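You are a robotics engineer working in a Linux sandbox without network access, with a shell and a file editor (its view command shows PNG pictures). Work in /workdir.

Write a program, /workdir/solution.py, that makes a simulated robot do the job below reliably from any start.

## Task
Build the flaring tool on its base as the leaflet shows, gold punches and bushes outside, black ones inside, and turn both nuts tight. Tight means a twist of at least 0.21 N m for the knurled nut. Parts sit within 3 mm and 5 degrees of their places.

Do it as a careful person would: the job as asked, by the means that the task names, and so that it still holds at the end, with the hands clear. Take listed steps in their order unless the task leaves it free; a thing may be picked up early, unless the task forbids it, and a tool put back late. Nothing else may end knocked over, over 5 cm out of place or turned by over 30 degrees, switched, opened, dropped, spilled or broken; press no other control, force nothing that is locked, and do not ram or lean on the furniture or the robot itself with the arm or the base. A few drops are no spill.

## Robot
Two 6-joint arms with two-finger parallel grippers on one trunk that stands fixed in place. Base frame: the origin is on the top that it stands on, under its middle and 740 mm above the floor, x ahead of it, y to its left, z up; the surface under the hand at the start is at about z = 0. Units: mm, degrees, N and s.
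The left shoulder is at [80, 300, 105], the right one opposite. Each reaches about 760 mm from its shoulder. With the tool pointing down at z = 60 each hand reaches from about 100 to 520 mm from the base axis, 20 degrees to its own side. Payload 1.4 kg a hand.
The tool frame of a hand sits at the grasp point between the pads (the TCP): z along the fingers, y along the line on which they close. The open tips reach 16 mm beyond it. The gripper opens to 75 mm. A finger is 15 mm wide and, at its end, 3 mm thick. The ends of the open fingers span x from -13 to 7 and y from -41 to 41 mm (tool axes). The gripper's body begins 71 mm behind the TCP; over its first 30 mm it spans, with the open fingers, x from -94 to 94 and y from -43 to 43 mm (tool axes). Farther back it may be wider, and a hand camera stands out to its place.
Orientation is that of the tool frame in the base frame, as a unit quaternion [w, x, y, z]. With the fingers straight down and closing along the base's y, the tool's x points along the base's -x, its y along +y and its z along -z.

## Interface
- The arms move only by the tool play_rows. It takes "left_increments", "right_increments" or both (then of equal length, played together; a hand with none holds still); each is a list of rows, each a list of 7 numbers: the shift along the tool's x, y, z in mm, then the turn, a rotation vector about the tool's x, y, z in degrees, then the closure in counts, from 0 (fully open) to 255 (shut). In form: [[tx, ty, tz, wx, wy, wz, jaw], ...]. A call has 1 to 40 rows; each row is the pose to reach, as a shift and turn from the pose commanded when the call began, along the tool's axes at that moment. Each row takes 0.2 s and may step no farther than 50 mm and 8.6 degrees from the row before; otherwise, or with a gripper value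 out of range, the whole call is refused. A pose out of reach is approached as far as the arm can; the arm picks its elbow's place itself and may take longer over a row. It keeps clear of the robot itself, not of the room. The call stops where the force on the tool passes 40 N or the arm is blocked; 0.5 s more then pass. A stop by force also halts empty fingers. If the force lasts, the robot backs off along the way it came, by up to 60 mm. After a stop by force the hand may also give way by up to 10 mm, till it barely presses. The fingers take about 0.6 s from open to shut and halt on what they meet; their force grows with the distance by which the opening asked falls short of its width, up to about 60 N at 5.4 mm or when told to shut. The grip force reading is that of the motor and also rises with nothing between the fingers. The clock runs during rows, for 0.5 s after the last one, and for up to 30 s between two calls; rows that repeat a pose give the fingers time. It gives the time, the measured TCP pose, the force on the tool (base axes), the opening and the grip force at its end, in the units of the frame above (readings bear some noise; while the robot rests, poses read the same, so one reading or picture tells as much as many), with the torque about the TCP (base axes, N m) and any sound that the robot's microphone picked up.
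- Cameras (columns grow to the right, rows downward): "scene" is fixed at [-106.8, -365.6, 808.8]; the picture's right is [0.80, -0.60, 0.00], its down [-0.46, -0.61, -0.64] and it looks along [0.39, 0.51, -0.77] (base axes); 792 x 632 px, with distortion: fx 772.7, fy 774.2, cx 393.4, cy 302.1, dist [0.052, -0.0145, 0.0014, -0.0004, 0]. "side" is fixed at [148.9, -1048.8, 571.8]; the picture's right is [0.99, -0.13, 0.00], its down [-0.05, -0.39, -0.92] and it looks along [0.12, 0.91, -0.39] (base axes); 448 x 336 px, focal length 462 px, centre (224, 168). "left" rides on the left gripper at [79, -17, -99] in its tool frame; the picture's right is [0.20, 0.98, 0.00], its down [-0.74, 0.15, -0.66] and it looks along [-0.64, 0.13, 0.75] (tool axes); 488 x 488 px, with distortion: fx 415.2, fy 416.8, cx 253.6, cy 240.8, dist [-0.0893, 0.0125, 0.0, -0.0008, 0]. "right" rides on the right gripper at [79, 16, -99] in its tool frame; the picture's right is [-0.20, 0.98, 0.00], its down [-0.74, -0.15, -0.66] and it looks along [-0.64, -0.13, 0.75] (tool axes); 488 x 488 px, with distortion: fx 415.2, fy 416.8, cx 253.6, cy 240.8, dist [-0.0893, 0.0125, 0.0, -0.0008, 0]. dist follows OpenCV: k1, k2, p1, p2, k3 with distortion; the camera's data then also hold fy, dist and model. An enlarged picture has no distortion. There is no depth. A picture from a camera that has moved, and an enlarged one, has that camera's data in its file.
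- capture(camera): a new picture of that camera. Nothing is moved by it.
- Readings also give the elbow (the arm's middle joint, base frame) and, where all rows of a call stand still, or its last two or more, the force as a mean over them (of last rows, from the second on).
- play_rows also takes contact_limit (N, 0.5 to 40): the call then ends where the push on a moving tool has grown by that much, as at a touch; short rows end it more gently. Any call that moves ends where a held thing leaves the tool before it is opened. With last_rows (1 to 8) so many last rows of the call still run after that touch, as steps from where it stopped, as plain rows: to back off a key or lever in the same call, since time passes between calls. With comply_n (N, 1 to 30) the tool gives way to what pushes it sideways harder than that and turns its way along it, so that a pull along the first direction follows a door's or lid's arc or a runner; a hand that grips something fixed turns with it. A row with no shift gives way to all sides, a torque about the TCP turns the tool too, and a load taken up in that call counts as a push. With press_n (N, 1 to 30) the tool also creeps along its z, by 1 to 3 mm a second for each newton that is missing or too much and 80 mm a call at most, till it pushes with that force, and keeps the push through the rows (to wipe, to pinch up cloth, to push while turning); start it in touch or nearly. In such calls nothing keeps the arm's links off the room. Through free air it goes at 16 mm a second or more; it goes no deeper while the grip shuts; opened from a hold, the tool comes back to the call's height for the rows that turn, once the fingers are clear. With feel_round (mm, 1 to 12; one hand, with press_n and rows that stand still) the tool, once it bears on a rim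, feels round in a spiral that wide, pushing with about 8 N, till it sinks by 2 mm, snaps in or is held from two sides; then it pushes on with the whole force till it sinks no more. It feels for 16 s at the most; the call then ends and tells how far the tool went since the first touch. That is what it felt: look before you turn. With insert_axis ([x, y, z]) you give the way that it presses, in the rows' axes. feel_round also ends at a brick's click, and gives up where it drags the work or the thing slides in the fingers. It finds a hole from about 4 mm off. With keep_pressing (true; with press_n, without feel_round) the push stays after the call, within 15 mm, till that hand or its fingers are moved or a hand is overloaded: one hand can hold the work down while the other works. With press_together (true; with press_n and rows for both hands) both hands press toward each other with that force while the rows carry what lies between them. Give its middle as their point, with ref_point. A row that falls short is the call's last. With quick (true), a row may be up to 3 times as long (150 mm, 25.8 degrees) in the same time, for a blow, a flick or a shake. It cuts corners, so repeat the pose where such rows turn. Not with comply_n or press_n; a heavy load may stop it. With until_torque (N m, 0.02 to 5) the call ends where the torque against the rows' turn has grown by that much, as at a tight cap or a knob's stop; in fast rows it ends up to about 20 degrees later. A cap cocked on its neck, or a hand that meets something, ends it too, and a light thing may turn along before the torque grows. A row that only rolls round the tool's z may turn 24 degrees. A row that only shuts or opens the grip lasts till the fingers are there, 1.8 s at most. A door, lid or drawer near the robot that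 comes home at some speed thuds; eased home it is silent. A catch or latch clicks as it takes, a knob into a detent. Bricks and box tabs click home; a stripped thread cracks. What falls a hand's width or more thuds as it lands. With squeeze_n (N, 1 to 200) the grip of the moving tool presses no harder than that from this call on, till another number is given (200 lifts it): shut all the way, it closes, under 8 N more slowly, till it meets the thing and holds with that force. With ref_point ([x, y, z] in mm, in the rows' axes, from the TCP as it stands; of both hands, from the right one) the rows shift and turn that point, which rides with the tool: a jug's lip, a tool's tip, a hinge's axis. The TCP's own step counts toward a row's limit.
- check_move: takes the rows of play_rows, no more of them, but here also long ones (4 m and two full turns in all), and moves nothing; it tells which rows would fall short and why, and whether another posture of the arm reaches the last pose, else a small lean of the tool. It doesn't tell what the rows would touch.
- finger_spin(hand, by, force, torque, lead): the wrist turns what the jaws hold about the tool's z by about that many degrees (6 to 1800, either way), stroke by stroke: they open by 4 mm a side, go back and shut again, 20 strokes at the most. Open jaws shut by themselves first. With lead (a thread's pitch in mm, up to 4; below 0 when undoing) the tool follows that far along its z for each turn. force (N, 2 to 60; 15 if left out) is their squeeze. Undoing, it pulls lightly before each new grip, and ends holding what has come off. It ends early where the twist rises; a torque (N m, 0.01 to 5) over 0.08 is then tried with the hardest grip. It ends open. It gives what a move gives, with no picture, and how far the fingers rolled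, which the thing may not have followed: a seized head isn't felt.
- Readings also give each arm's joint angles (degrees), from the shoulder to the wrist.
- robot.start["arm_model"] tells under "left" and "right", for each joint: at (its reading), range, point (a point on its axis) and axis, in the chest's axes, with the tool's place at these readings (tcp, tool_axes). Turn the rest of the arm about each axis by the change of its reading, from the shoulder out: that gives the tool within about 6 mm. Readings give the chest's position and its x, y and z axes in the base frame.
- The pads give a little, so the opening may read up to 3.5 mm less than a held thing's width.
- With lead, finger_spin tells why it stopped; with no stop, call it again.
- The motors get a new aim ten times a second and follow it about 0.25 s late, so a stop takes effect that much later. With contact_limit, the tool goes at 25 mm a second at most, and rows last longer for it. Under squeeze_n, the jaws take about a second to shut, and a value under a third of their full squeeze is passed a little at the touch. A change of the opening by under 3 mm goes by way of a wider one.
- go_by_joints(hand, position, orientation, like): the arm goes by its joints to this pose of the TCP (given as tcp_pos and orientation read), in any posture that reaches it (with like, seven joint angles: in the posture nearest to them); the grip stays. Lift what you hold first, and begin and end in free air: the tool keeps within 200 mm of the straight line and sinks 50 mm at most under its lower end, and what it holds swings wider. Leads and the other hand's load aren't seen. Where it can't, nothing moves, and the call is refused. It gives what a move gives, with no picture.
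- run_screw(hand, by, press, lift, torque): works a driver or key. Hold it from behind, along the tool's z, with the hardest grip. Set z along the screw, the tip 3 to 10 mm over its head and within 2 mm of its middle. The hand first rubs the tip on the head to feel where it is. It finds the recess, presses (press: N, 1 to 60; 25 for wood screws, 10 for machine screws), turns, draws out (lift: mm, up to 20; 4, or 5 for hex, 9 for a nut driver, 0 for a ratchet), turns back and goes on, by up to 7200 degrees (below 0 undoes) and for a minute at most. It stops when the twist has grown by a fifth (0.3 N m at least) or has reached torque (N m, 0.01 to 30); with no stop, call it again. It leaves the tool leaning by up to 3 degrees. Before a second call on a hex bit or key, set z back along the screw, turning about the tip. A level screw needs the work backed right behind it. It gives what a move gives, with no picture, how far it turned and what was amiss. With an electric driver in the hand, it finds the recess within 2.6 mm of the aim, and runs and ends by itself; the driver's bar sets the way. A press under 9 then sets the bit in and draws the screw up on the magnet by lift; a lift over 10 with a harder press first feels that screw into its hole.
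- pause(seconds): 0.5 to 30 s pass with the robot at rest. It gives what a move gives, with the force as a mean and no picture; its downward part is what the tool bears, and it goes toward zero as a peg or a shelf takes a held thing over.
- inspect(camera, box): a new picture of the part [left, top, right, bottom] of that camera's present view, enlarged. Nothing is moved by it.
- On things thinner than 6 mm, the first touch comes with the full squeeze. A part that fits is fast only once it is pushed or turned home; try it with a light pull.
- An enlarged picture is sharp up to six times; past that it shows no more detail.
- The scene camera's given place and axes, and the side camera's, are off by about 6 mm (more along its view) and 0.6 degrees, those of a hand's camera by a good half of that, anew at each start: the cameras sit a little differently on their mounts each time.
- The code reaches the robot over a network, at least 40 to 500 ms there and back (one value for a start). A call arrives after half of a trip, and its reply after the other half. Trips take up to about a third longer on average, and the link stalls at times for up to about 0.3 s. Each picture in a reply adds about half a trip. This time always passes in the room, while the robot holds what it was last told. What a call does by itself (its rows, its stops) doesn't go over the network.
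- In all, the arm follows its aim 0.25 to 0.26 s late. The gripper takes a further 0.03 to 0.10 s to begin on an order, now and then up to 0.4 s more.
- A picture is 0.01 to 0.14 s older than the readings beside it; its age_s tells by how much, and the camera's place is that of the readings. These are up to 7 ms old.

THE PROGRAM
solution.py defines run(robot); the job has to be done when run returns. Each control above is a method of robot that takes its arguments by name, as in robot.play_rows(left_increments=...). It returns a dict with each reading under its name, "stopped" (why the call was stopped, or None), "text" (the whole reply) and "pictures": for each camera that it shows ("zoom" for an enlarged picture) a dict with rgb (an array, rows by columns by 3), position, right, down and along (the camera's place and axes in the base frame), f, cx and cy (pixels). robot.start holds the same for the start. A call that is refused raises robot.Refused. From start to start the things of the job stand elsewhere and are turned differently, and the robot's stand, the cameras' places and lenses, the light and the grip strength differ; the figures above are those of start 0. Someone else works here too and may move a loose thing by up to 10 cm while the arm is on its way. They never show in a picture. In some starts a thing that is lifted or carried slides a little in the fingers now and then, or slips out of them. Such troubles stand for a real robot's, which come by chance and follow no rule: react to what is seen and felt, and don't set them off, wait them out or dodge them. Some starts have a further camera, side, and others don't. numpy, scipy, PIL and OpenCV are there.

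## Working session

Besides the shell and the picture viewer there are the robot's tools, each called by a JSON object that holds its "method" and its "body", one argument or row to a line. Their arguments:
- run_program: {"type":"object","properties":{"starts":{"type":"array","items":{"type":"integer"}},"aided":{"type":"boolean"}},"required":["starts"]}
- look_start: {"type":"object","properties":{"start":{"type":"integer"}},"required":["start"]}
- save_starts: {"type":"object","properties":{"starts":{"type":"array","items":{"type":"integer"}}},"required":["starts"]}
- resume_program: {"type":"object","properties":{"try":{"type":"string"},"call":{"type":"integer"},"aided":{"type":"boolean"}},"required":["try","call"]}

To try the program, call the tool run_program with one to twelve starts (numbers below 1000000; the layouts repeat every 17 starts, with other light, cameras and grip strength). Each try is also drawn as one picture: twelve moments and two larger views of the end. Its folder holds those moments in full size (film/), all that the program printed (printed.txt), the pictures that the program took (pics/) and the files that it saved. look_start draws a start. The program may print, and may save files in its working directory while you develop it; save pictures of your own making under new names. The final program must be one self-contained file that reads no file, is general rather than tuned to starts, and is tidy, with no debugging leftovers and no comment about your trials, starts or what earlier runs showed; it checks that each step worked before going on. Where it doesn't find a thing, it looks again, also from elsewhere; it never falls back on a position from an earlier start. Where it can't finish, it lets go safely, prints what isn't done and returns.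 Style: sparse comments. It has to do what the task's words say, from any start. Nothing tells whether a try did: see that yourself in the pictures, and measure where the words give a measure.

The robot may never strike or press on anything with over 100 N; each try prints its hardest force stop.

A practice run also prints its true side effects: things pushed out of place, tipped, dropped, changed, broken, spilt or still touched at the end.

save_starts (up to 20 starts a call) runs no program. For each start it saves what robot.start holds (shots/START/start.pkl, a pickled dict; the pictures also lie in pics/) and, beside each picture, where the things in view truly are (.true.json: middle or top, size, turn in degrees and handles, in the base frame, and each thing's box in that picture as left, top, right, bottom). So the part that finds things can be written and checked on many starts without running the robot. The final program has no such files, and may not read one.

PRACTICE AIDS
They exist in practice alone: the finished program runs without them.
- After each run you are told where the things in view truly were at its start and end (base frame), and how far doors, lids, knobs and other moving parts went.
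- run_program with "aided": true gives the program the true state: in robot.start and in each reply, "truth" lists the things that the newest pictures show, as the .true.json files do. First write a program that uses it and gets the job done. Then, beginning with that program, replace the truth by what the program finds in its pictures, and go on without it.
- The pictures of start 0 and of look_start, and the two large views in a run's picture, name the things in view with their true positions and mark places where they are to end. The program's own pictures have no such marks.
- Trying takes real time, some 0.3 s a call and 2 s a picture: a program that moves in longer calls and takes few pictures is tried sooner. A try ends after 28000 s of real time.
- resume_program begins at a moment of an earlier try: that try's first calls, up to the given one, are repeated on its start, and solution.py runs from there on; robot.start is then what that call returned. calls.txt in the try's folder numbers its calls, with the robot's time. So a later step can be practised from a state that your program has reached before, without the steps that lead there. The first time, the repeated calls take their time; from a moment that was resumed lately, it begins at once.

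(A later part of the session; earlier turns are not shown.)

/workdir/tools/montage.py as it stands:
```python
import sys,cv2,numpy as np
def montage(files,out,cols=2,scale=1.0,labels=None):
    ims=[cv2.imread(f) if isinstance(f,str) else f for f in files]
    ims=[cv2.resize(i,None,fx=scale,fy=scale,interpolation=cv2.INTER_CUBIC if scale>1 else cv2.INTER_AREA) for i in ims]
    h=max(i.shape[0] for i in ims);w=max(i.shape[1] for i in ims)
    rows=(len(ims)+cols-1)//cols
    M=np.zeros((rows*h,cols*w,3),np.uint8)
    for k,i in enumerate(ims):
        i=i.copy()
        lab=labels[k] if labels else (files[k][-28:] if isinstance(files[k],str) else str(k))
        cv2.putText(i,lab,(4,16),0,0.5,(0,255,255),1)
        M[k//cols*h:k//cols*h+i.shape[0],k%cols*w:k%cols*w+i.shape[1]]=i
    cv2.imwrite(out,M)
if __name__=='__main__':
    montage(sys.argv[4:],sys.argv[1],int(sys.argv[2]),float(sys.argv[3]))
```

View /workdir/viz/m1.png

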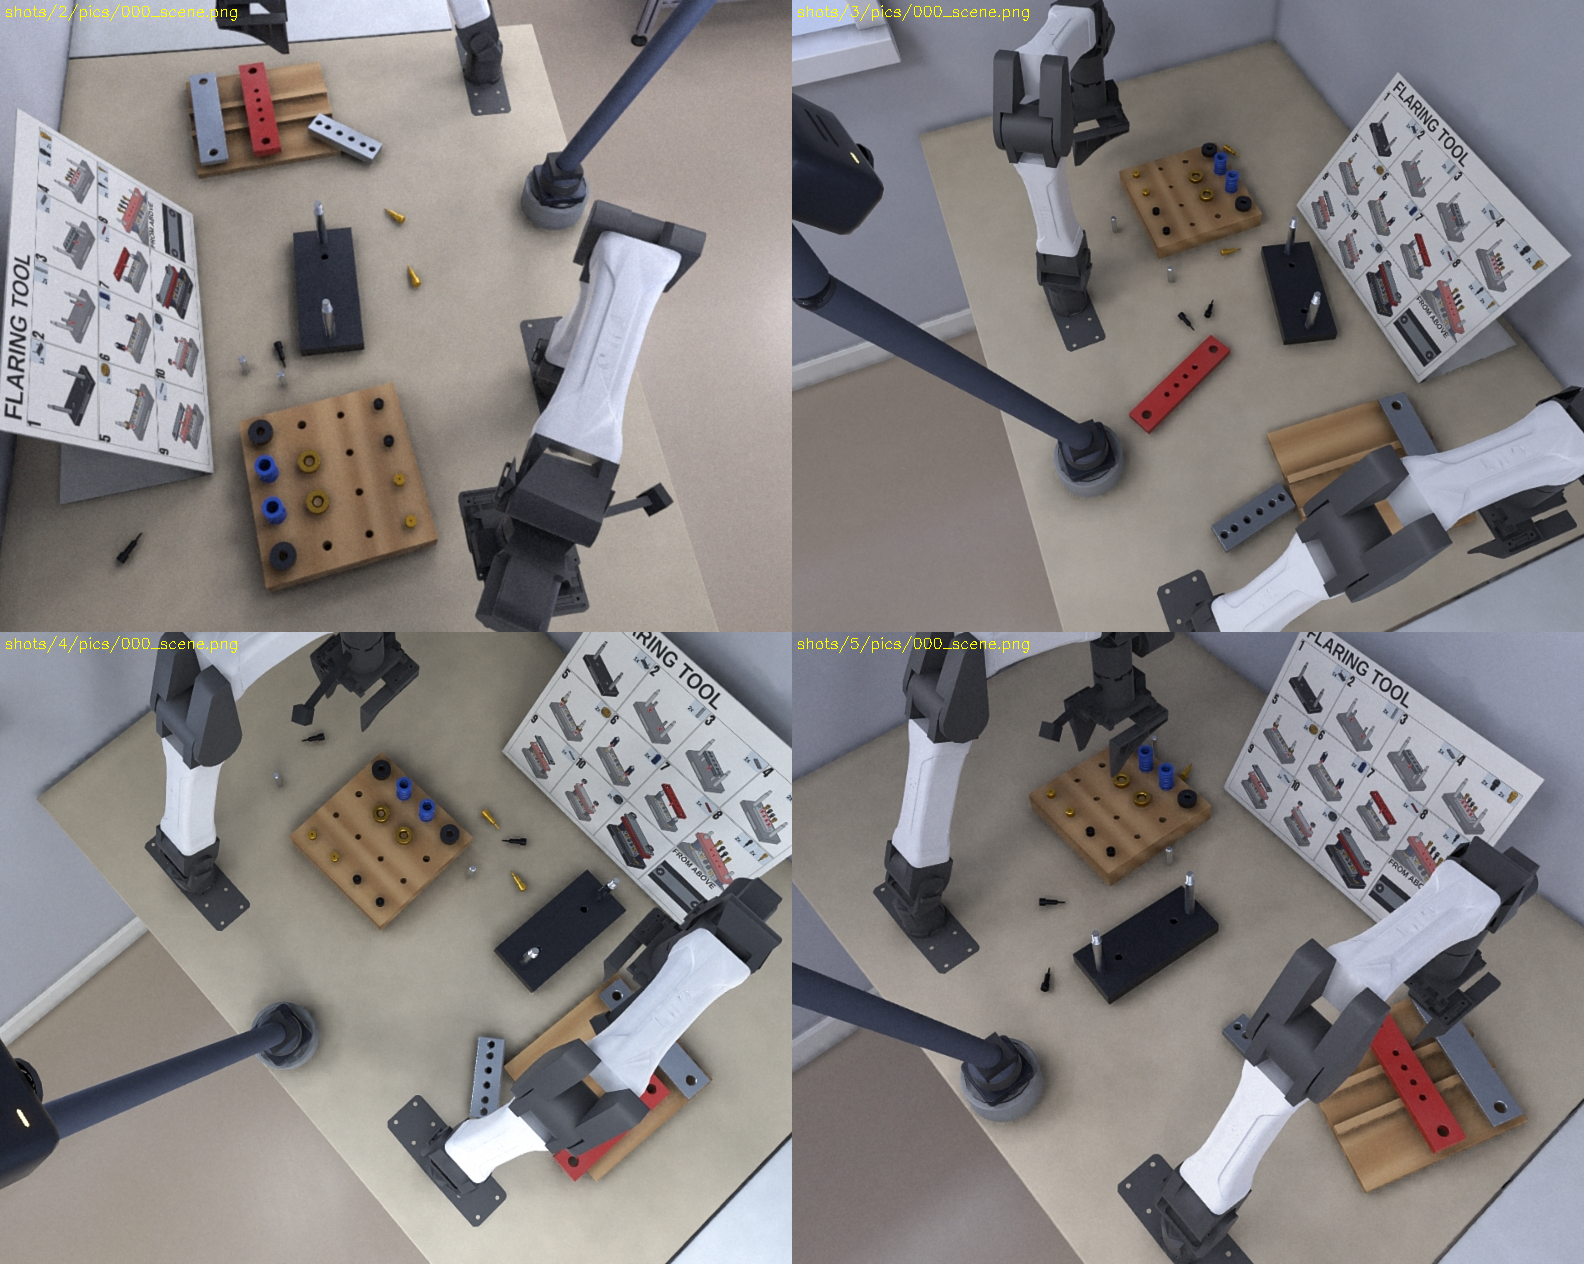

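View /workdir/viz/m2.png

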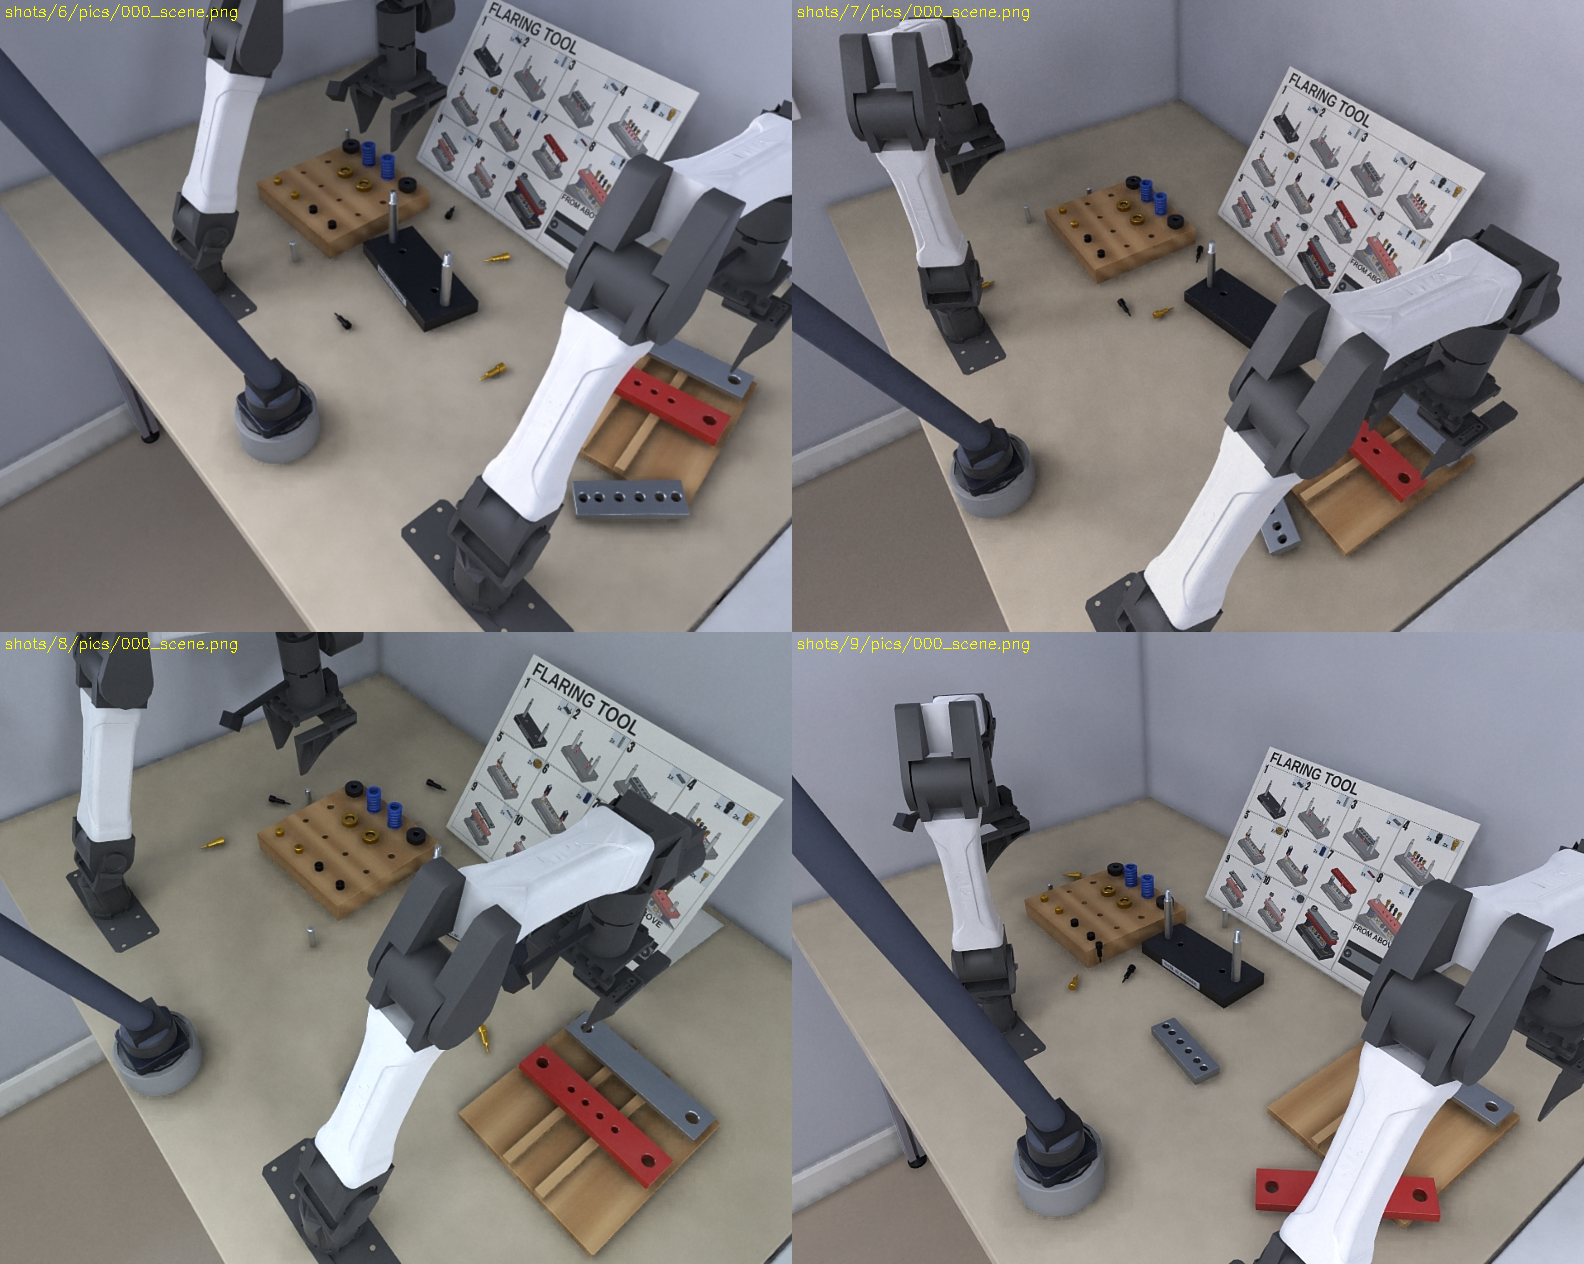

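View /workdir/viz/m3.png

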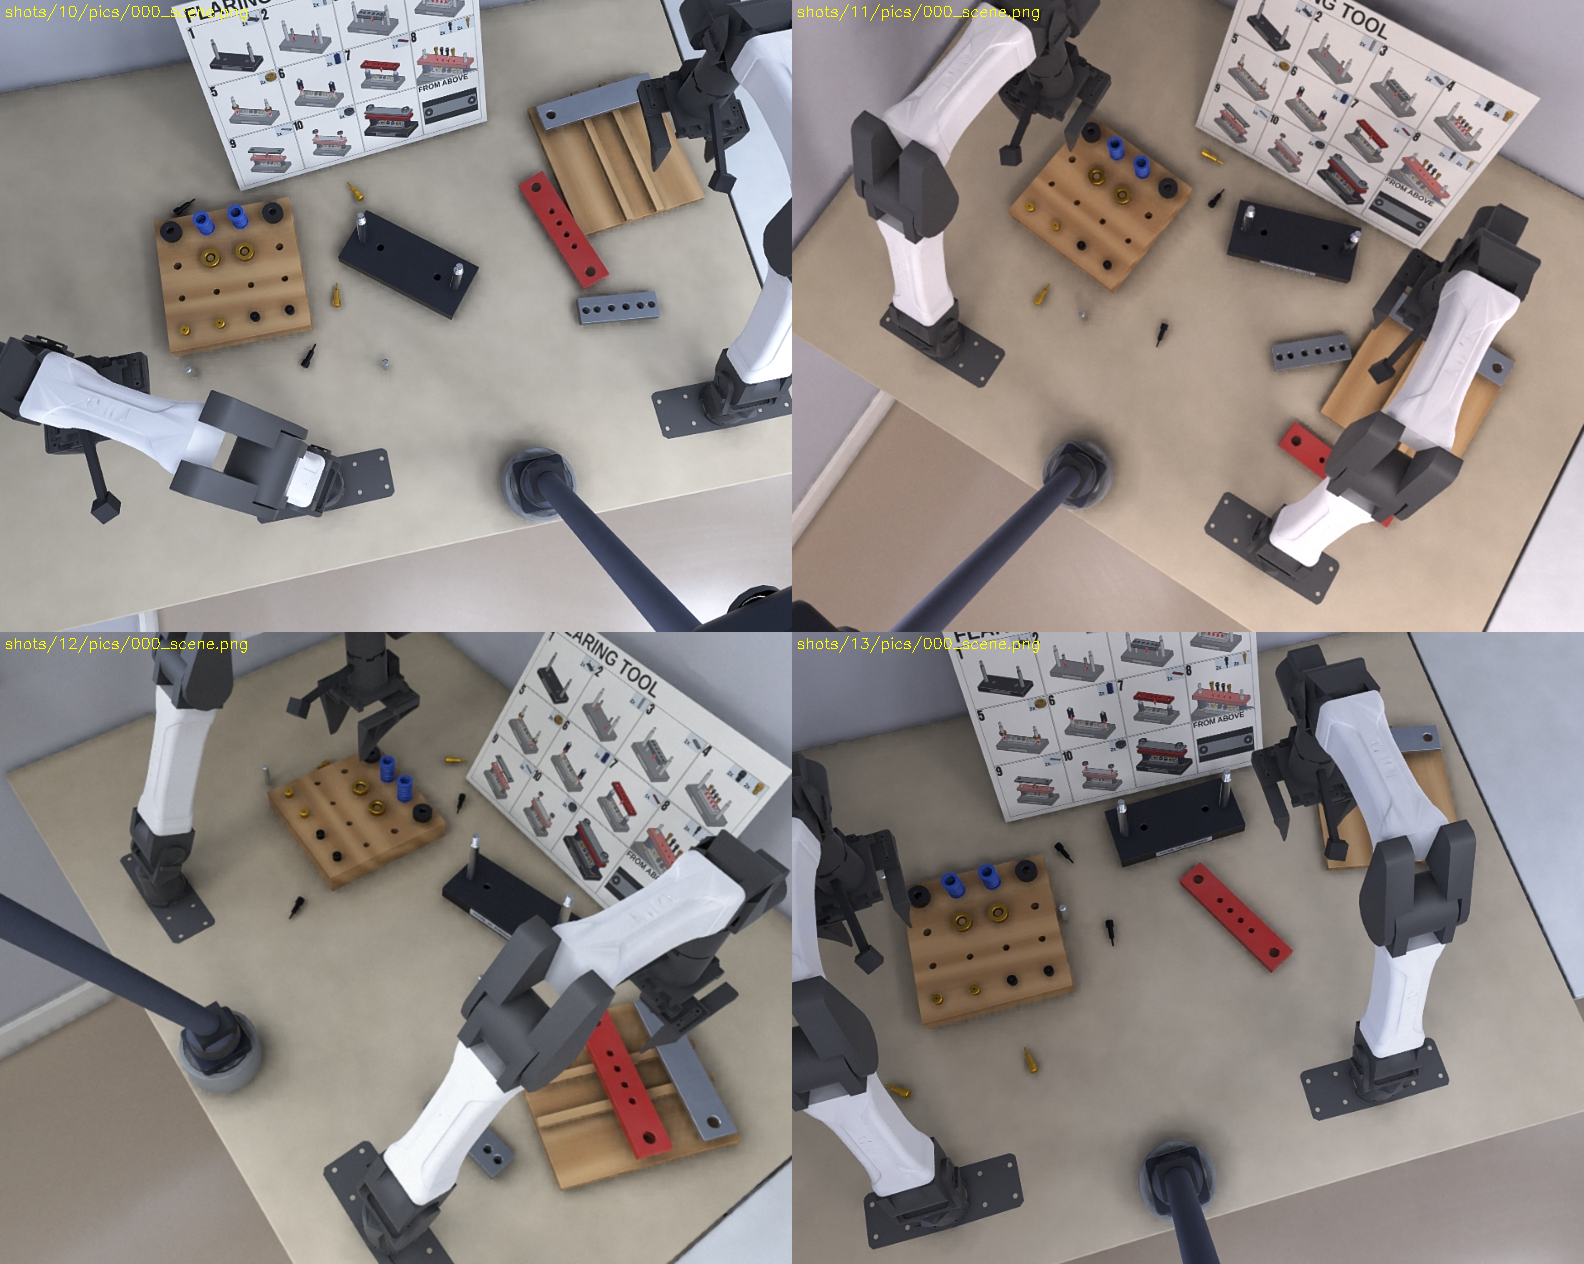

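View /workdir/viz/m4.png

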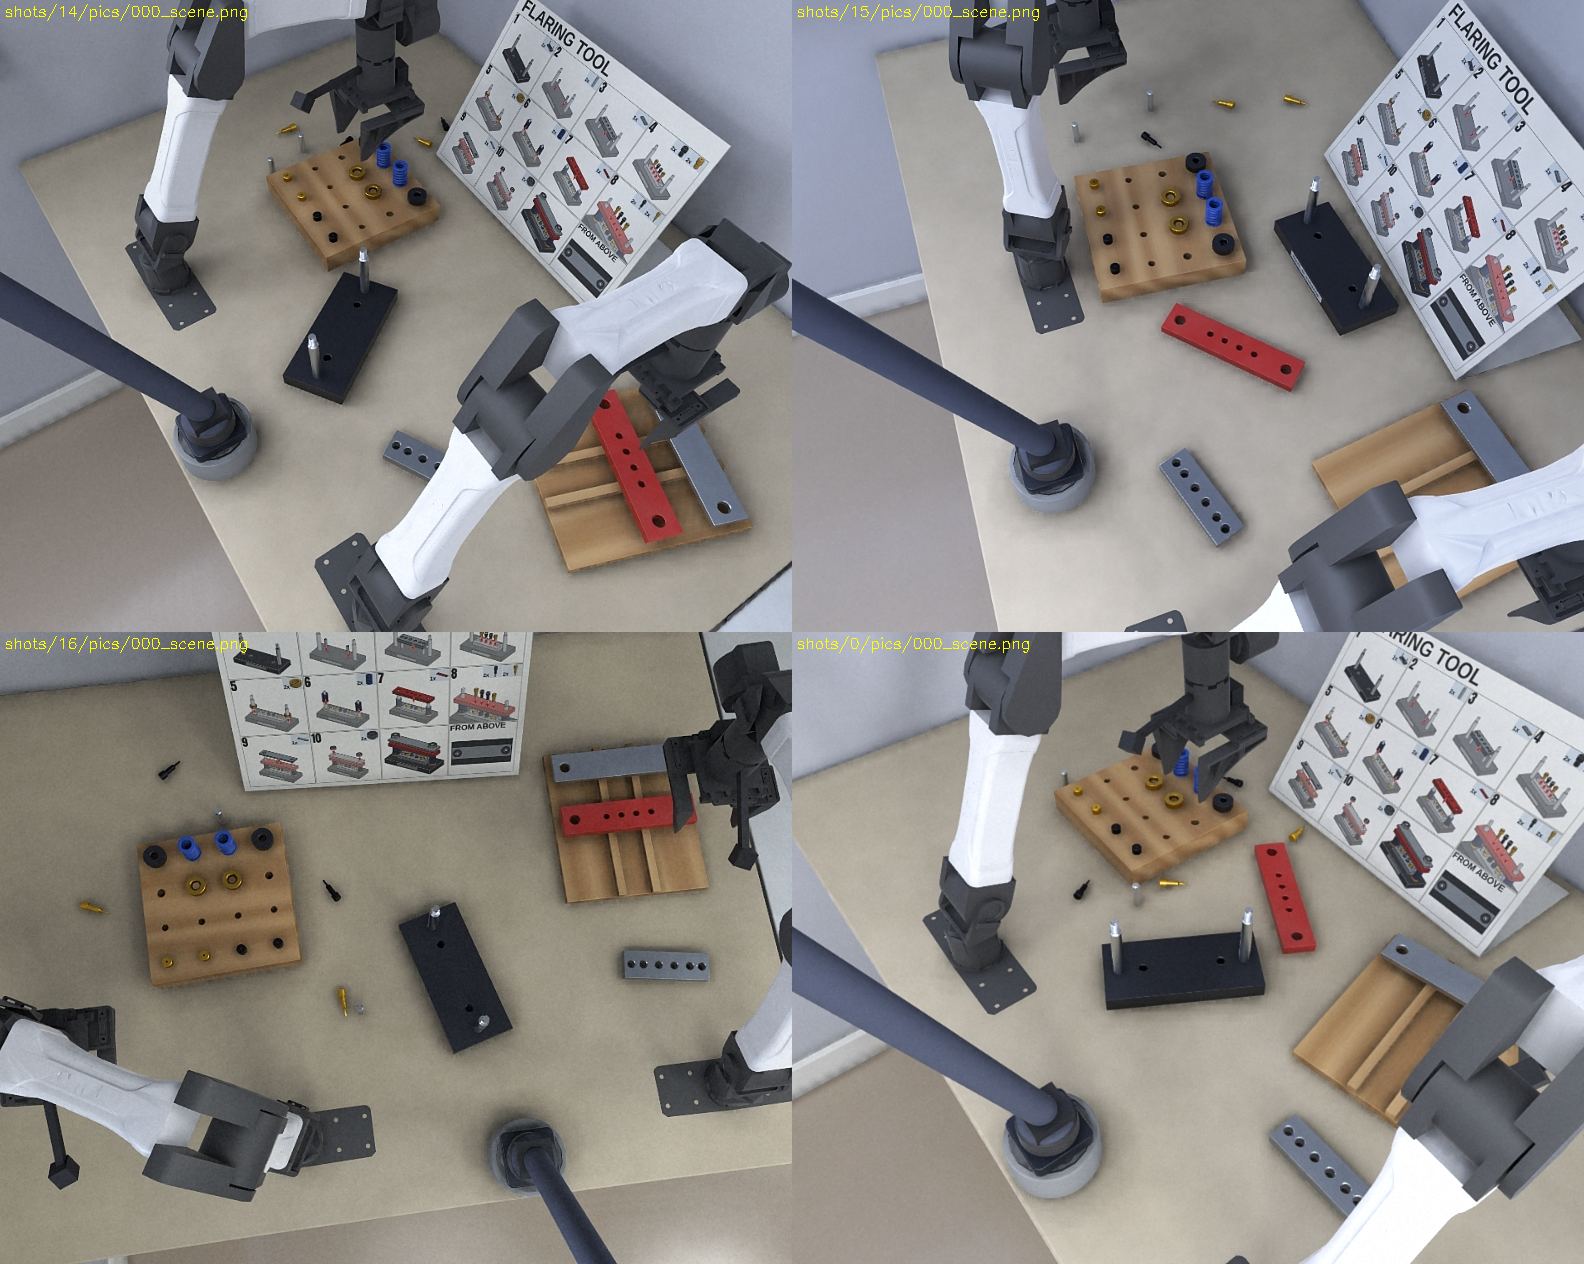

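```bash
cd /workdir; cat > solution.py <<'E'
import numpy as np, time
def run(robot):
    print([a for a in dir(robot) if not a.startswith('_')])
    print(robot.start.keys())
    print(robot.start.get('truth'))
    boxes=[[180,0,340,110],[320,0,490,100],[200,70,360,190],[340,60,500,170],
           [140,190,320,360],[330,190,490,330],[510,160,670,330],[290,270,400,380],[510,60,710,240]]
    for b in boxes:
        t=time.time()
        r=robot.inspect(camera='scene',box=b)
        p=r['pictures']['zoom']
        print(time.time()-t,r['text'],{k:(v if k!='rgb' else v.shape) for k,v in p.items()})
    r=robot.inspect(camera='left',box=[150,100,400,350])
    p=r['pictures']['zoom']
    print(r['text'],{k:(v if k!='rgb' else v.shape) for k,v in p.items()})
    r=robot.capture(camera='left')
    print(r['text'], r.keys())
E
```

```text
(no output)
```

{"method": "run_program", "body": {
  "starts": [10],
  "aided": true
}}

```text
start 10: the program ran to its end; ended at 5 s after 11 calls; force stops 0; side effects: none; picture: runs/003_start10/film.png
truly, at the start (base frame, mm): tool base middle [361.0, 112.0, 58.0], turned 50.0 degrees; die plate middle [229.0, -188.0, 7.0], turned -96.0 degrees; punch plate middle [368.0, -138.0, 13.0], turned -163.0 degrees; backing plate middle [567.0, -245.0, 26.0], turned -83.0 degrees; gold die bush middle [317.0, 458.0, 34.0], turned -90.0 degrees; gold punch middle [503.0, 171.0, 5.0], turned -64.0 degrees; black die bush middle [317.0, 354.0, 34.0], turned -90.0 degrees; black punch middle [251.0, 287.0, 5.0], turned -124.0 degrees; black die bush middle [317.0, 302.0, 34.0], turned -90.0 degrees; black punch middle [531.0, 441.0, 5.0], turned -147.0 degrees; gold die bush middle [317.0, 406.0, 34.0], turned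 -90.0 degrees; gold punch middle [337.0, 230.0, 5.0], turned -100.0 degrees; dowel pin middle [259.0, 462.0, 20.0], turned 118.0 degrees; brass collar middle [421.0, 406.0, 40.0], turned -90.0 degrees; die spring middle [473.0, 406.0, 54.0], turned -90.0 degrees; dowel pin middle [211.0, 178.0, 20.0], turned 74.0 degrees
truly, at the end (base frame, mm): tool base middle [361.0, 112.0, 58.0], turned 50.0 degrees; die plate middle [229.0, -188.0, 7.0], turned -96.0 degrees; punch plate middle [368.0, -138.0, 13.0], turned -163.0 degrees; backing plate middle [567.0, -245.0, 26.0], turned -83.0 degrees; gold die bush middle [317.0, 458.0, 34.0], turned -90.0 degrees; gold punch middle [503.0, 171.0, 5.0], turned -64.0 degrees; black die bush middle [317.0, 354.0, 34.0], turned -90.0 degrees; black punch middle [251.0, 287.0, 5.0], turned -124.0 degrees; black die bush middle [317.0, 302.0, 34.0], turned -90.0 degrees; black punch middle [531.0, 441.0, 5.0], turned -147.0 degrees; gold die bush middle [317.0, 406.0, 34.0], turned -90.0 degrees; gold punch middle [337.0, 230.0, 5.0], turned -100.0 degrees; dowel pin middle [259.0, 462.0, 20.0], turned 118.0 degrees; brass collar middle [421.0, 406.0, 40.0], turned -90.0 degrees; die spring middle [473.0, 406.0, 54.0], turned -90.0 degrees; dowel pin middle [211.0, 178.0, 20.0], turned 74.0 degrees
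rray([-0.1818, -0.9833,  0.    ]), 'down': array([-0.9485,  0.1754, -0.2639]), 'along': array([ 0.2595, -0.048 , -0.9646]), 'f': 3652.5, 'cx': 956.9, 'cy': 1166.6, 'age_s': 0.036, 'rgb': (632, 792, 3)}
0.7351667881011963 4.96 times; it has an f, cx and cy of its own {'position': array([   7.1,  201.4, 1095. ]), 'right': array([-0.1818, -0.9833,  0.    ]), 'down': array([-0.9485,  0.1754, -0.2639]), 'along': array([ 0.2595, -0.048 , -0.9646]), 'f': 3645.0, 'cx': 264.3, 'cy': 1239.2, 'age_s': 0.013, 'rgb': (632, 792, 3)}
0.8439211845397949 3.73 times; it has an f, cx and cy of its own {'position': array([   7.1,  201.4, 1095. ]), 'right': array([-0.1818, -0.9833,  0.    ]), 'down': array([-0.9485,  0.1754, -0.2639]), 'along': array([ 0.2595, -0.048 , -0.9646]), 'f': 2743.0, 'cx': 1002.8, 'cy': 417.0, 'age_s': 0.027, 'rgb': (632, 792, 3)}
0.7808408737182617 4.53 times; it has an f, cx and cy of its own {'position': array([   7.1,  201.4, 1095. ]), 'right': array([-0.1818, -0.9833,  0.    ]), 'down': array([-0.9485,  0.1754, -0.2639]), 'along': array([ 0.2595, -0.048 , -0.9646]), 'f': 3327.3, 'cx': 320.7, 'cy': 506.2, 'age_s': 0.03, 'rgb': (632, 792, 3)}
0.8130252361297607 3.73 times; it has an f, cx and cy of its own {'position': array([   7.1,  201.4, 1095. ]), 'right': array([-0.1818, -0.9833,  0.    ]), 'down': array([-0.9485,  0.1754, -0.2639]), 'along': array([ 0.2595, -0.048 , -0.9646]), 'f': 2744.4, 'cx': -334.5, 'cy': 528.5, 'age_s': 0.034, 'rgb': (632, 792, 3)}
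0.8060328960418701 5.76 times; it has an f, cx and cy of its own {'position': array([   7.1,  201.4, 1095. ]), 'right': array([-0.1818, -0.9833,  0.    ]), 'down': array([-0.9485,  0.1754, -0.2639]), 'along': array([ 0.2595, -0.048 , -0.9646]), 'f': 4234.0, 'cx': 674.5, 'cy': 184.6, 'age_s': 0.015, 'rgb': (632, 792, 3)}
0.8539237976074219 3.54 times; it has an f, cx and cy of its own {'position': array([   7.1,  201.4, 1095. ]), 'right': array([-0.1818, -0.9833,  0.    ]), 'down': array([-0.9485,  0.1754, -0.2639]), 'along': array([ 0.2595, -0.048 , -0.9646]), 'f': 2598.9, 'cx': -364.3, 'cy': 850.2, 'age_s': 0.042, 'rgb': (632, 792, 3)}
1.91 times; it has an f, cx and cy of its own {'position': array([ 80.1, 521.7, 232.2]), 'right': array([-0.2084,  0.978 ,  0.0057]), 'down': array([0.7413, 0.1542, 0.6532]), 'along': array([ 0.638 ,  0.1404, -0.7571]), 'f': 794.7, 'cx': 201.3, 'cy': 275.1, 'age_s': 0.045, 'rgb': (488, 488, 3)}
taken dict_keys(['stopped', 'text', 'taken', 'truth', 'pictures'])
```

```bash
cd /workdir; ls -R runs/003_start10; head -c 3000 runs/003_start10/printed.txt; cat runs/003_start10/calls.txt; python3 tools/montage.py viz/m1.png 2 1 runs/003_start10/pics/00{1,2,3,4}_zoom.png;  python3 tools/montage.py viz/m2.png 2 1 runs/003_start10/pics/00{5,6,7,8}_zoom.png
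```

```text
runs/003_start10:
calls.txt
film
film.png
pics
printed.txt
solution.py

runs/003_start10/film:
00_0s.png
01_0s.png
02_0s.png
03_0s.png
04_0s.png
05_0s.png
06_5s.png
07_5s.png
08_5s.png
09_5s.png
10_5s.png
11_5s.png

runs/003_start10/pics:
000_left.json
000_left.png
000_right.json
000_right.png
000_scene.json
000_scene.png
000_side.json
000_side.png
001_zoom.json
001_zoom.png
002_zoom.json
002_zoom.png
003_zoom.json
003_zoom.png
004_zoom.json
004_zoom.png
005_zoom.json
005_zoom.png
006_zoom.json
006_zoom.png
007_zoom.json
007_zoom.png
008_zoom.json
008_zoom.png
009_zoom.json
009_zoom.png
010_zoom.json
010_zoom.png
011_left.json
011_left.png
['Refused', 'start']
dict_keys(['stopped', 'text', 'time_s', 'left_tcp_pos', 'left_orientation', 'left_contact_force', 'left_moment', 'left_width', 'left_finger_force', 'left_joint angles', 'left_elbow', 'right_tcp_pos', 'right_orientation', 'right_contact_force', 'right_moment', 'right_width', 'right_finger_force', 'right_joint angles', 'right_elbow', 'chest position', 'chest axes', 'truth', 'pictures', 'arm_model'])
[{'name': 'tool base', 'centre': [361.0, 112.0, 58.0], 'size': [200.0, 90.0, 117.0], 'yaw': 50.0, 'tilt': 0, 'foot_top_z': [0.0, 117.0]}, {'name': 'die plate', 'centre': [229.0, -188.0, 7.0], 'size': [120.0, 40.0, 14.0], 'yaw': -96.0, 'tilt': 0, 'foot_top_z': [0.0, 14.0]}, {'name': 'punch plate', 'centre': [368.0, -138.0, 13.0], 'size': [196.0, 44.0, 14.0], 'yaw': -163.0, 'tilt': 17, 'foot_top_z': [0.0, 26.0]}, {'name': 'backing plate', 'centre': [567.0, -245.0, 26.0], 'size': [196.0, 44.0, 8.0], 'yaw': -83.0, 'tilt': 0, 'foot_top_z': [22.0, 30.0]}, {'name': 'gold die bush', 'centre': [317.0, 458.0, 34.0], 'size': [14.0, 14.0, 23.0], 'yaw': -90.0, 'tilt': 0, 'foot_top_z': [22.0, 45.0]}, {'name': 'gold punch',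 'centre': [503.0, 171.0, 5.0], 'size': [12.0, 12.0, 40.0], 'yaw': -64.0, 'tilt': 83, 'foot_top_z': [-5.0, 14.0]}, {'name': 'black die bush', 'centre': [317.0, 354.0, 34.0], 'size': [14.0, 14.0, 23.0], 'yaw': -90.0, 'tilt': 0, 'foot_top_z': [22.0, 45.0]}, {'name': 'black punch', 'centre': [251.0, 287.0, 5.0], 'size': [12.0, 12.0, 40.0], 'yaw': -124.0, 'tilt': 83, 'foot_top_z': [-5.0, 14.0]}, {'name': 'black die bush', 'centre': [317.0, 302.0, 34.0], 'size': [14.0, 14.0, 23.0], 'yaw': -90.0, 'tilt': 0, 'foot_top_z': [22.0, 45.0]}, {'name': 'black punch', 'centre': [531.0, 441.0, 5.0], 'size': [12.0, 12.0, 40.0], 'yaw': -147.0, 'tilt': 83, 'foot_top_z': [-5.0, 14.0]}, {'name': 'gold die bush', 'centre': [317.0, 406.0, 34.0], 'size': [14.0, 14.0, 23.0], 'yaw': -90.0, 'tilt': 0, 'foot_top_z': [22.0, 45.0]}, {'name': 'gold punch', 'centre': [337.0, 230.0, 5.0], 'size': [12.0, 12.0, 40.0], 'yaw': -100.0, 'tilt': 83, 'foot_top_z': [-5.0, 14.0]}, {'name': 'dowel pin', 'centre': [259.0, 462.0, 20.0], 'size': [10.0, 10.0, 40.0], 'yaw': 118.0, 'tilt': 0, 'foot_top_z': [0.0, 40.0]}, {'name': 'brass collar', 'centre': [421.0, 406.0, 40.0], 'size': [28.0, 28.0, 10.0], 'yaw': -90.0, 'tilt': 0, 'foot_top_z': [35.0, 45.0]}, {'name': 'die spring', 'centre': [473.0, 406.0, 54.0], 'size': [25.0, 25.0, 38.0], 'yaw': -90.0, 'tilt': 0, 'foot_top_z': [35.0, 73.0]}, {'name': 'dowel pin', 'centre': [211.0, 178.0, 20.0], 'size': [10.0, 10.0, 40.0], 'yaw': 74.0, 'tilt': 0, 'foot_top_z': [0.0, 40.0]}]
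0.861018180847168 4.98 times; it has an f, cx and cy of its own {'position': array([   7.1,  201.4, 1095. ]), 'right': array([-0.1818, -0.9833,  0.    ]), 'down': array([-0.9485,  0.1754, -0.2639]), 'along': array([ 0.2595, -0.048 , -0.9646]), 'f': 3662.0, 'cx': 1055.9, 'cy': 1537.1, 'age_s': 0.031, 'rgb': (632, 792, 3)}
0.7011098861694336 4.68 times; it has a1 0.2 s inspect
2 0.7 s inspect
3 1.2 s inspect
4 1.7 s inspect
5 2.2 s inspect
6 2.6 s inspect
7 3.1 s inspect
8 3.6 s inspect
9 4.0 s inspect
10 4.5 s inspect
11 5.0 s capture
```

View /workdir/viz/m1.png

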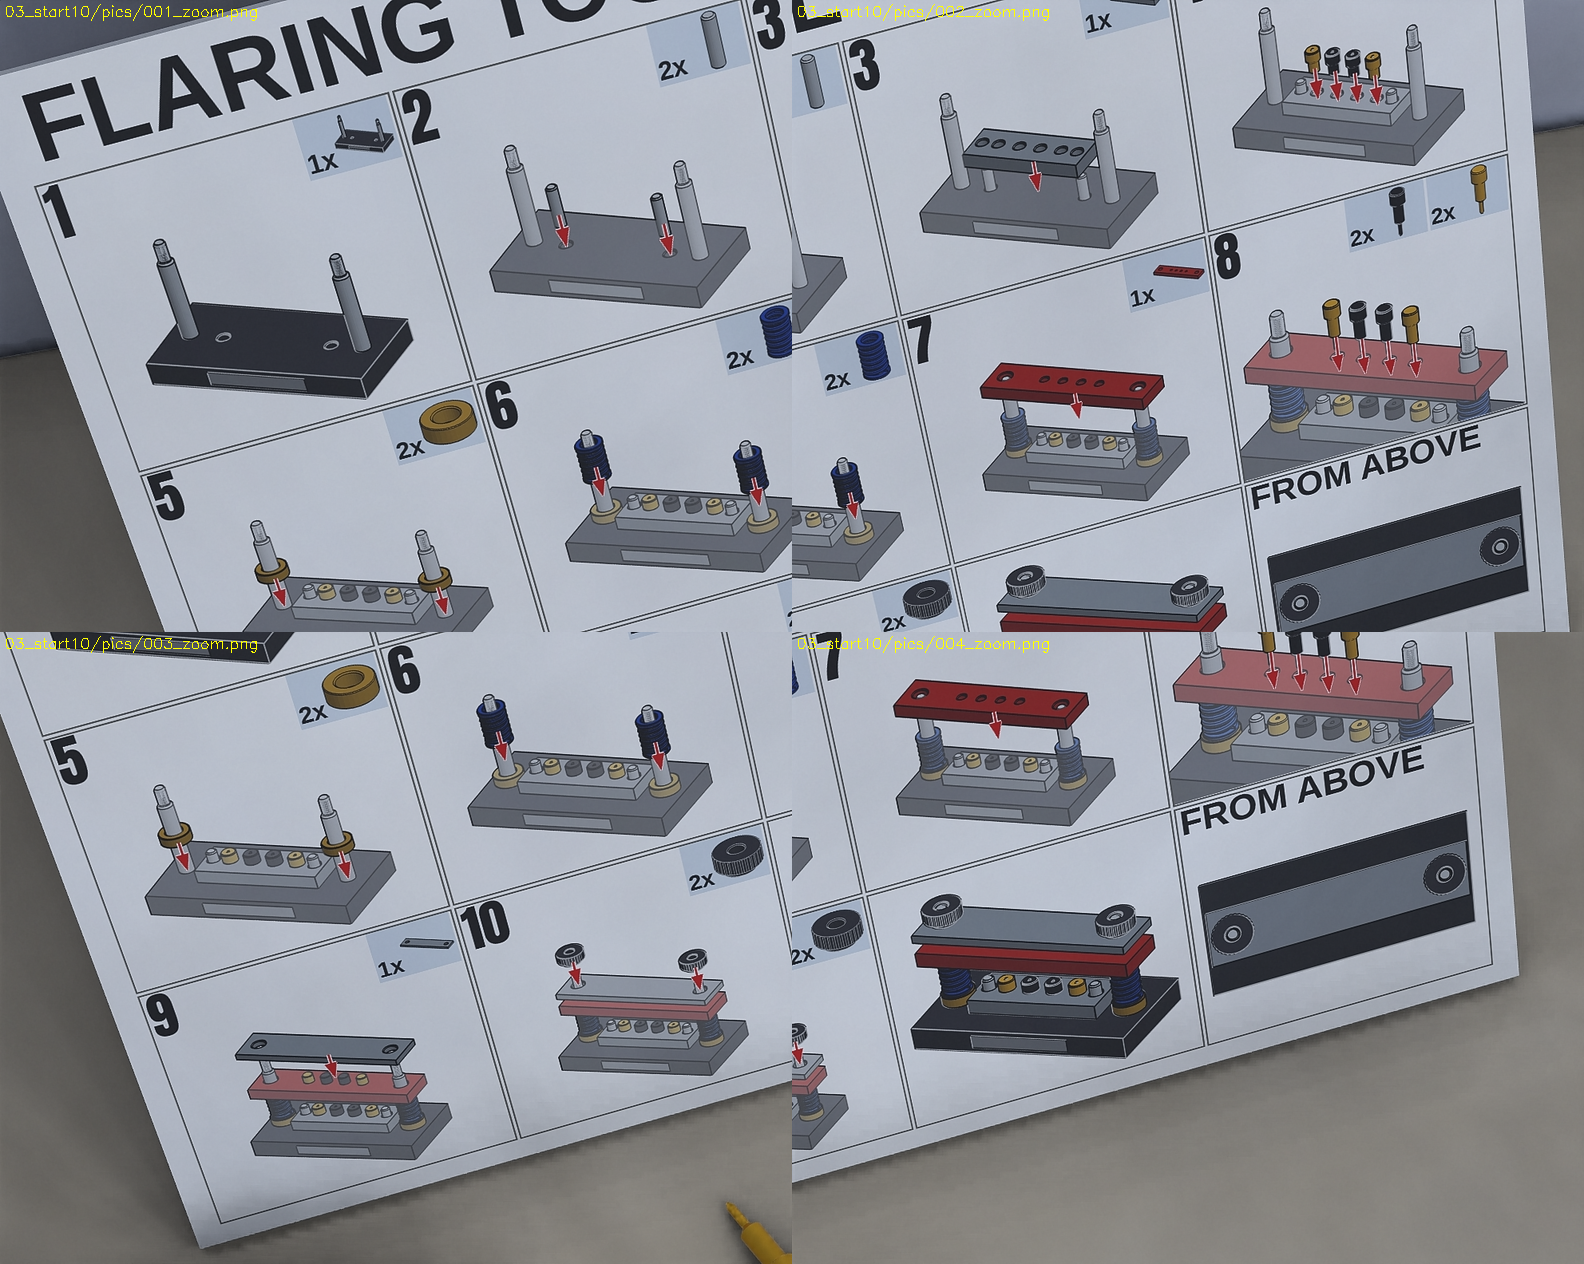

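View /workdir/viz/m2.png

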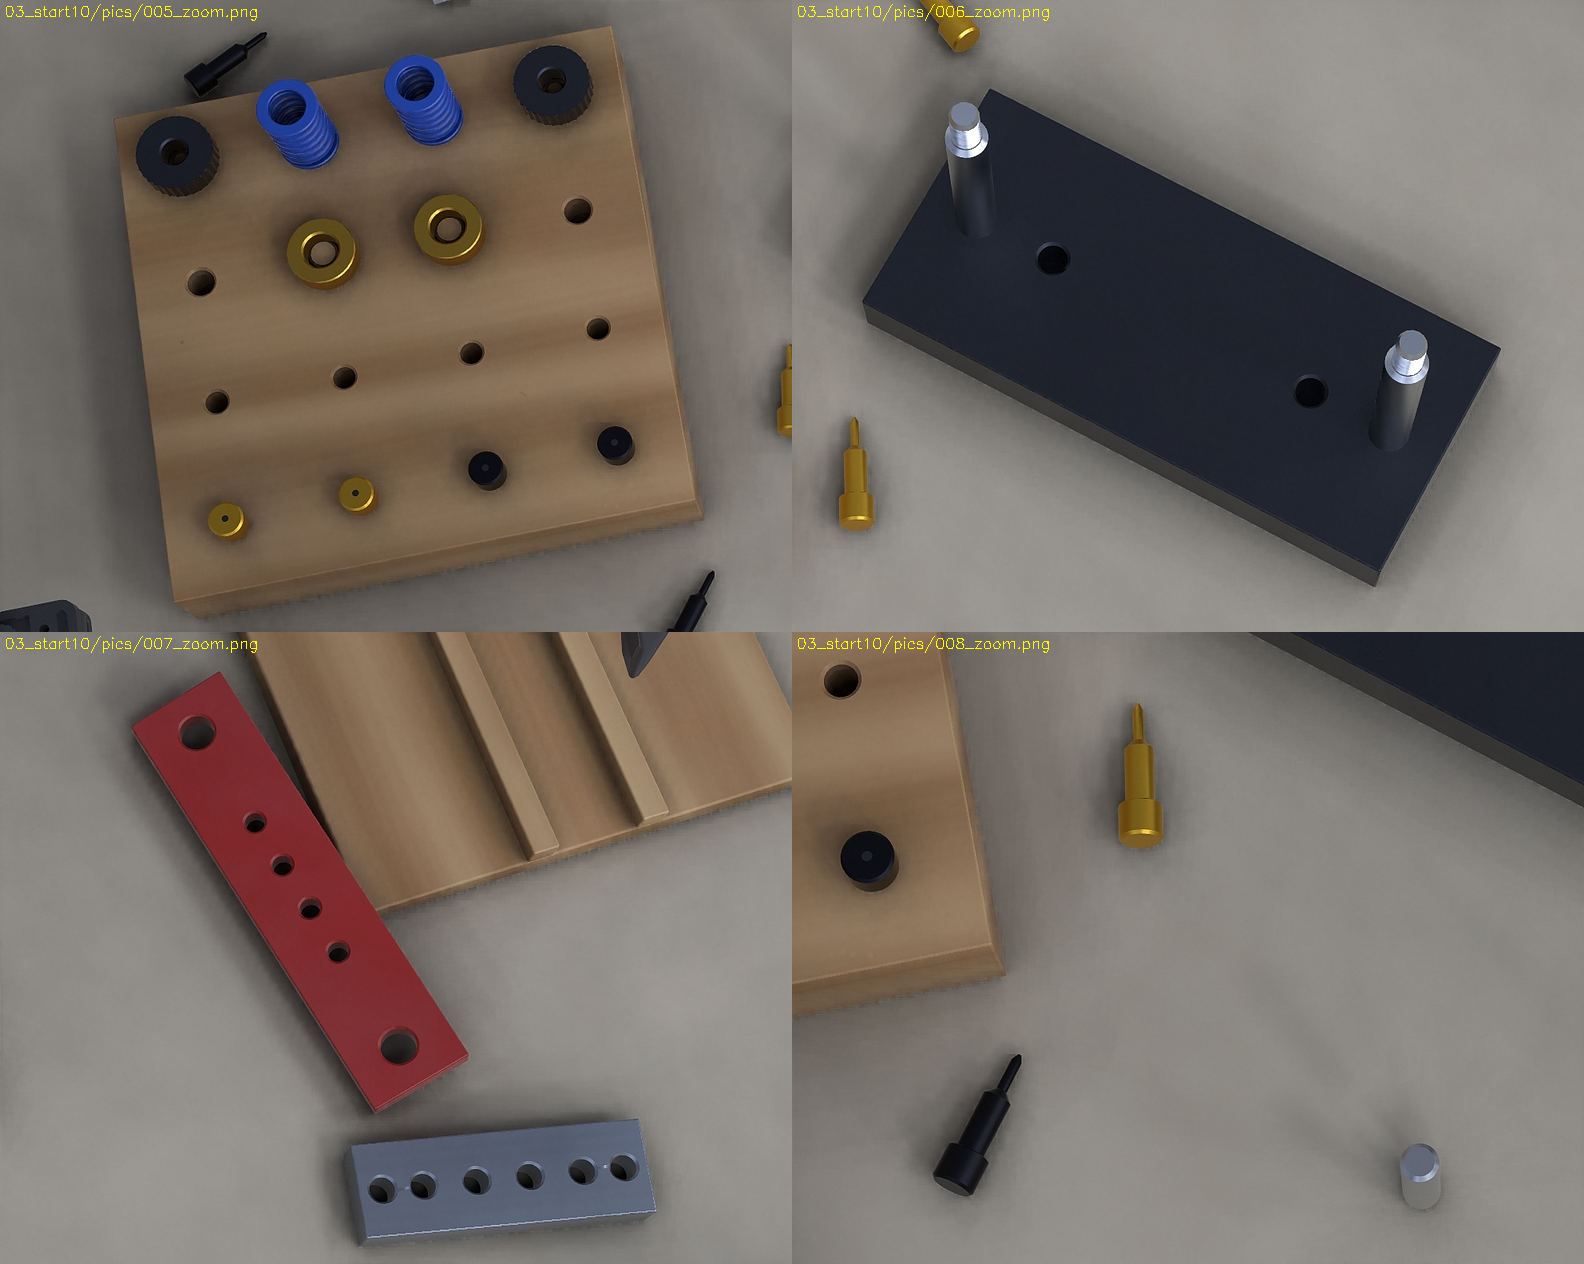

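```bash
cd /workdir; cat > solution.py <<'E'
import numpy as np, time, os, pickle
from scipy.spatial.transform import Rotation as Rot
def q2R(q): return Rot.from_quat([q[1],q[2],q[3],q[0]]).as_matrix()
def run(robot):
    print(os.getcwd(), os.listdir('.'), os.cpu_count())
    last=[robot.start]
    def show(tag,r,t):
        print(tag,'real %.2f'%(time.time()-t),'t',r['time_s'],r['left_tcp_pos'],np.round(np.degrees(Rot.from_matrix(q2R(r['left_orientation'])@np.diag([-1,1,-1])).as_rotvec()),2),r['left_joint angles'],r['left_contact_force'],r['left_width'],r['stopped'],list(r['pictures']))
    def rows(tag,rw,**k):
        t=time.time()
        r=robot.play_rows(left_increments=rw,**k); show(tag,r,t); last[0]=r
        return r
    r=robot.start
    print(r['text'])
    r=rows('still',[[0,0,0,0,0,0,0]])
    print(r['text'])
    print(robot.check_move(left_increments=[[0,0,-100,0,0,0,0],[0,0,-300,0,0,0,0],[-500,0,0,0,0,0,0]]))
    t=time.time()
    r=robot.go_by_joints(hand='left',position=[300,150,160],orientation=[0,0,1,0]); show('gbj',r,t)
    print(r['text'])
    t=time.time(); r=robot.pause(seconds=2); show('pause',r,t)
    for ax in range(3):
        for s in [1]*6+[-1]*8+[1]*2:
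            v=[0]*7; v[ax]=s
            rows('ax%d %+d'%(ax,s),[v])
    for ax in range(3):
        for s in [10,-10,-10,10]:
            v=[0]*7; v[ax]=s
            rows('ax%d %+d'%(ax,s),[v])
    for ax in range(3,6):
        for s in [1]*3+[-1]*5+[1]*2:
            v=[0]*7; v[ax]=s
            rows('ax%d %+d'%(ax,s),[v])
    rows('long',[[0,0,0,0,0,0,0]]*40)
    for j in [0,50,100,150,200,230,255]:
        rows('jaw %d'%j,[[0,0,0,0,0,0,j]])
        t=time.time()
        robot.capture(camera='left'); print(time.time()-t)
    robot.capture(camera='scene')
E
```

```text
(no output)
```

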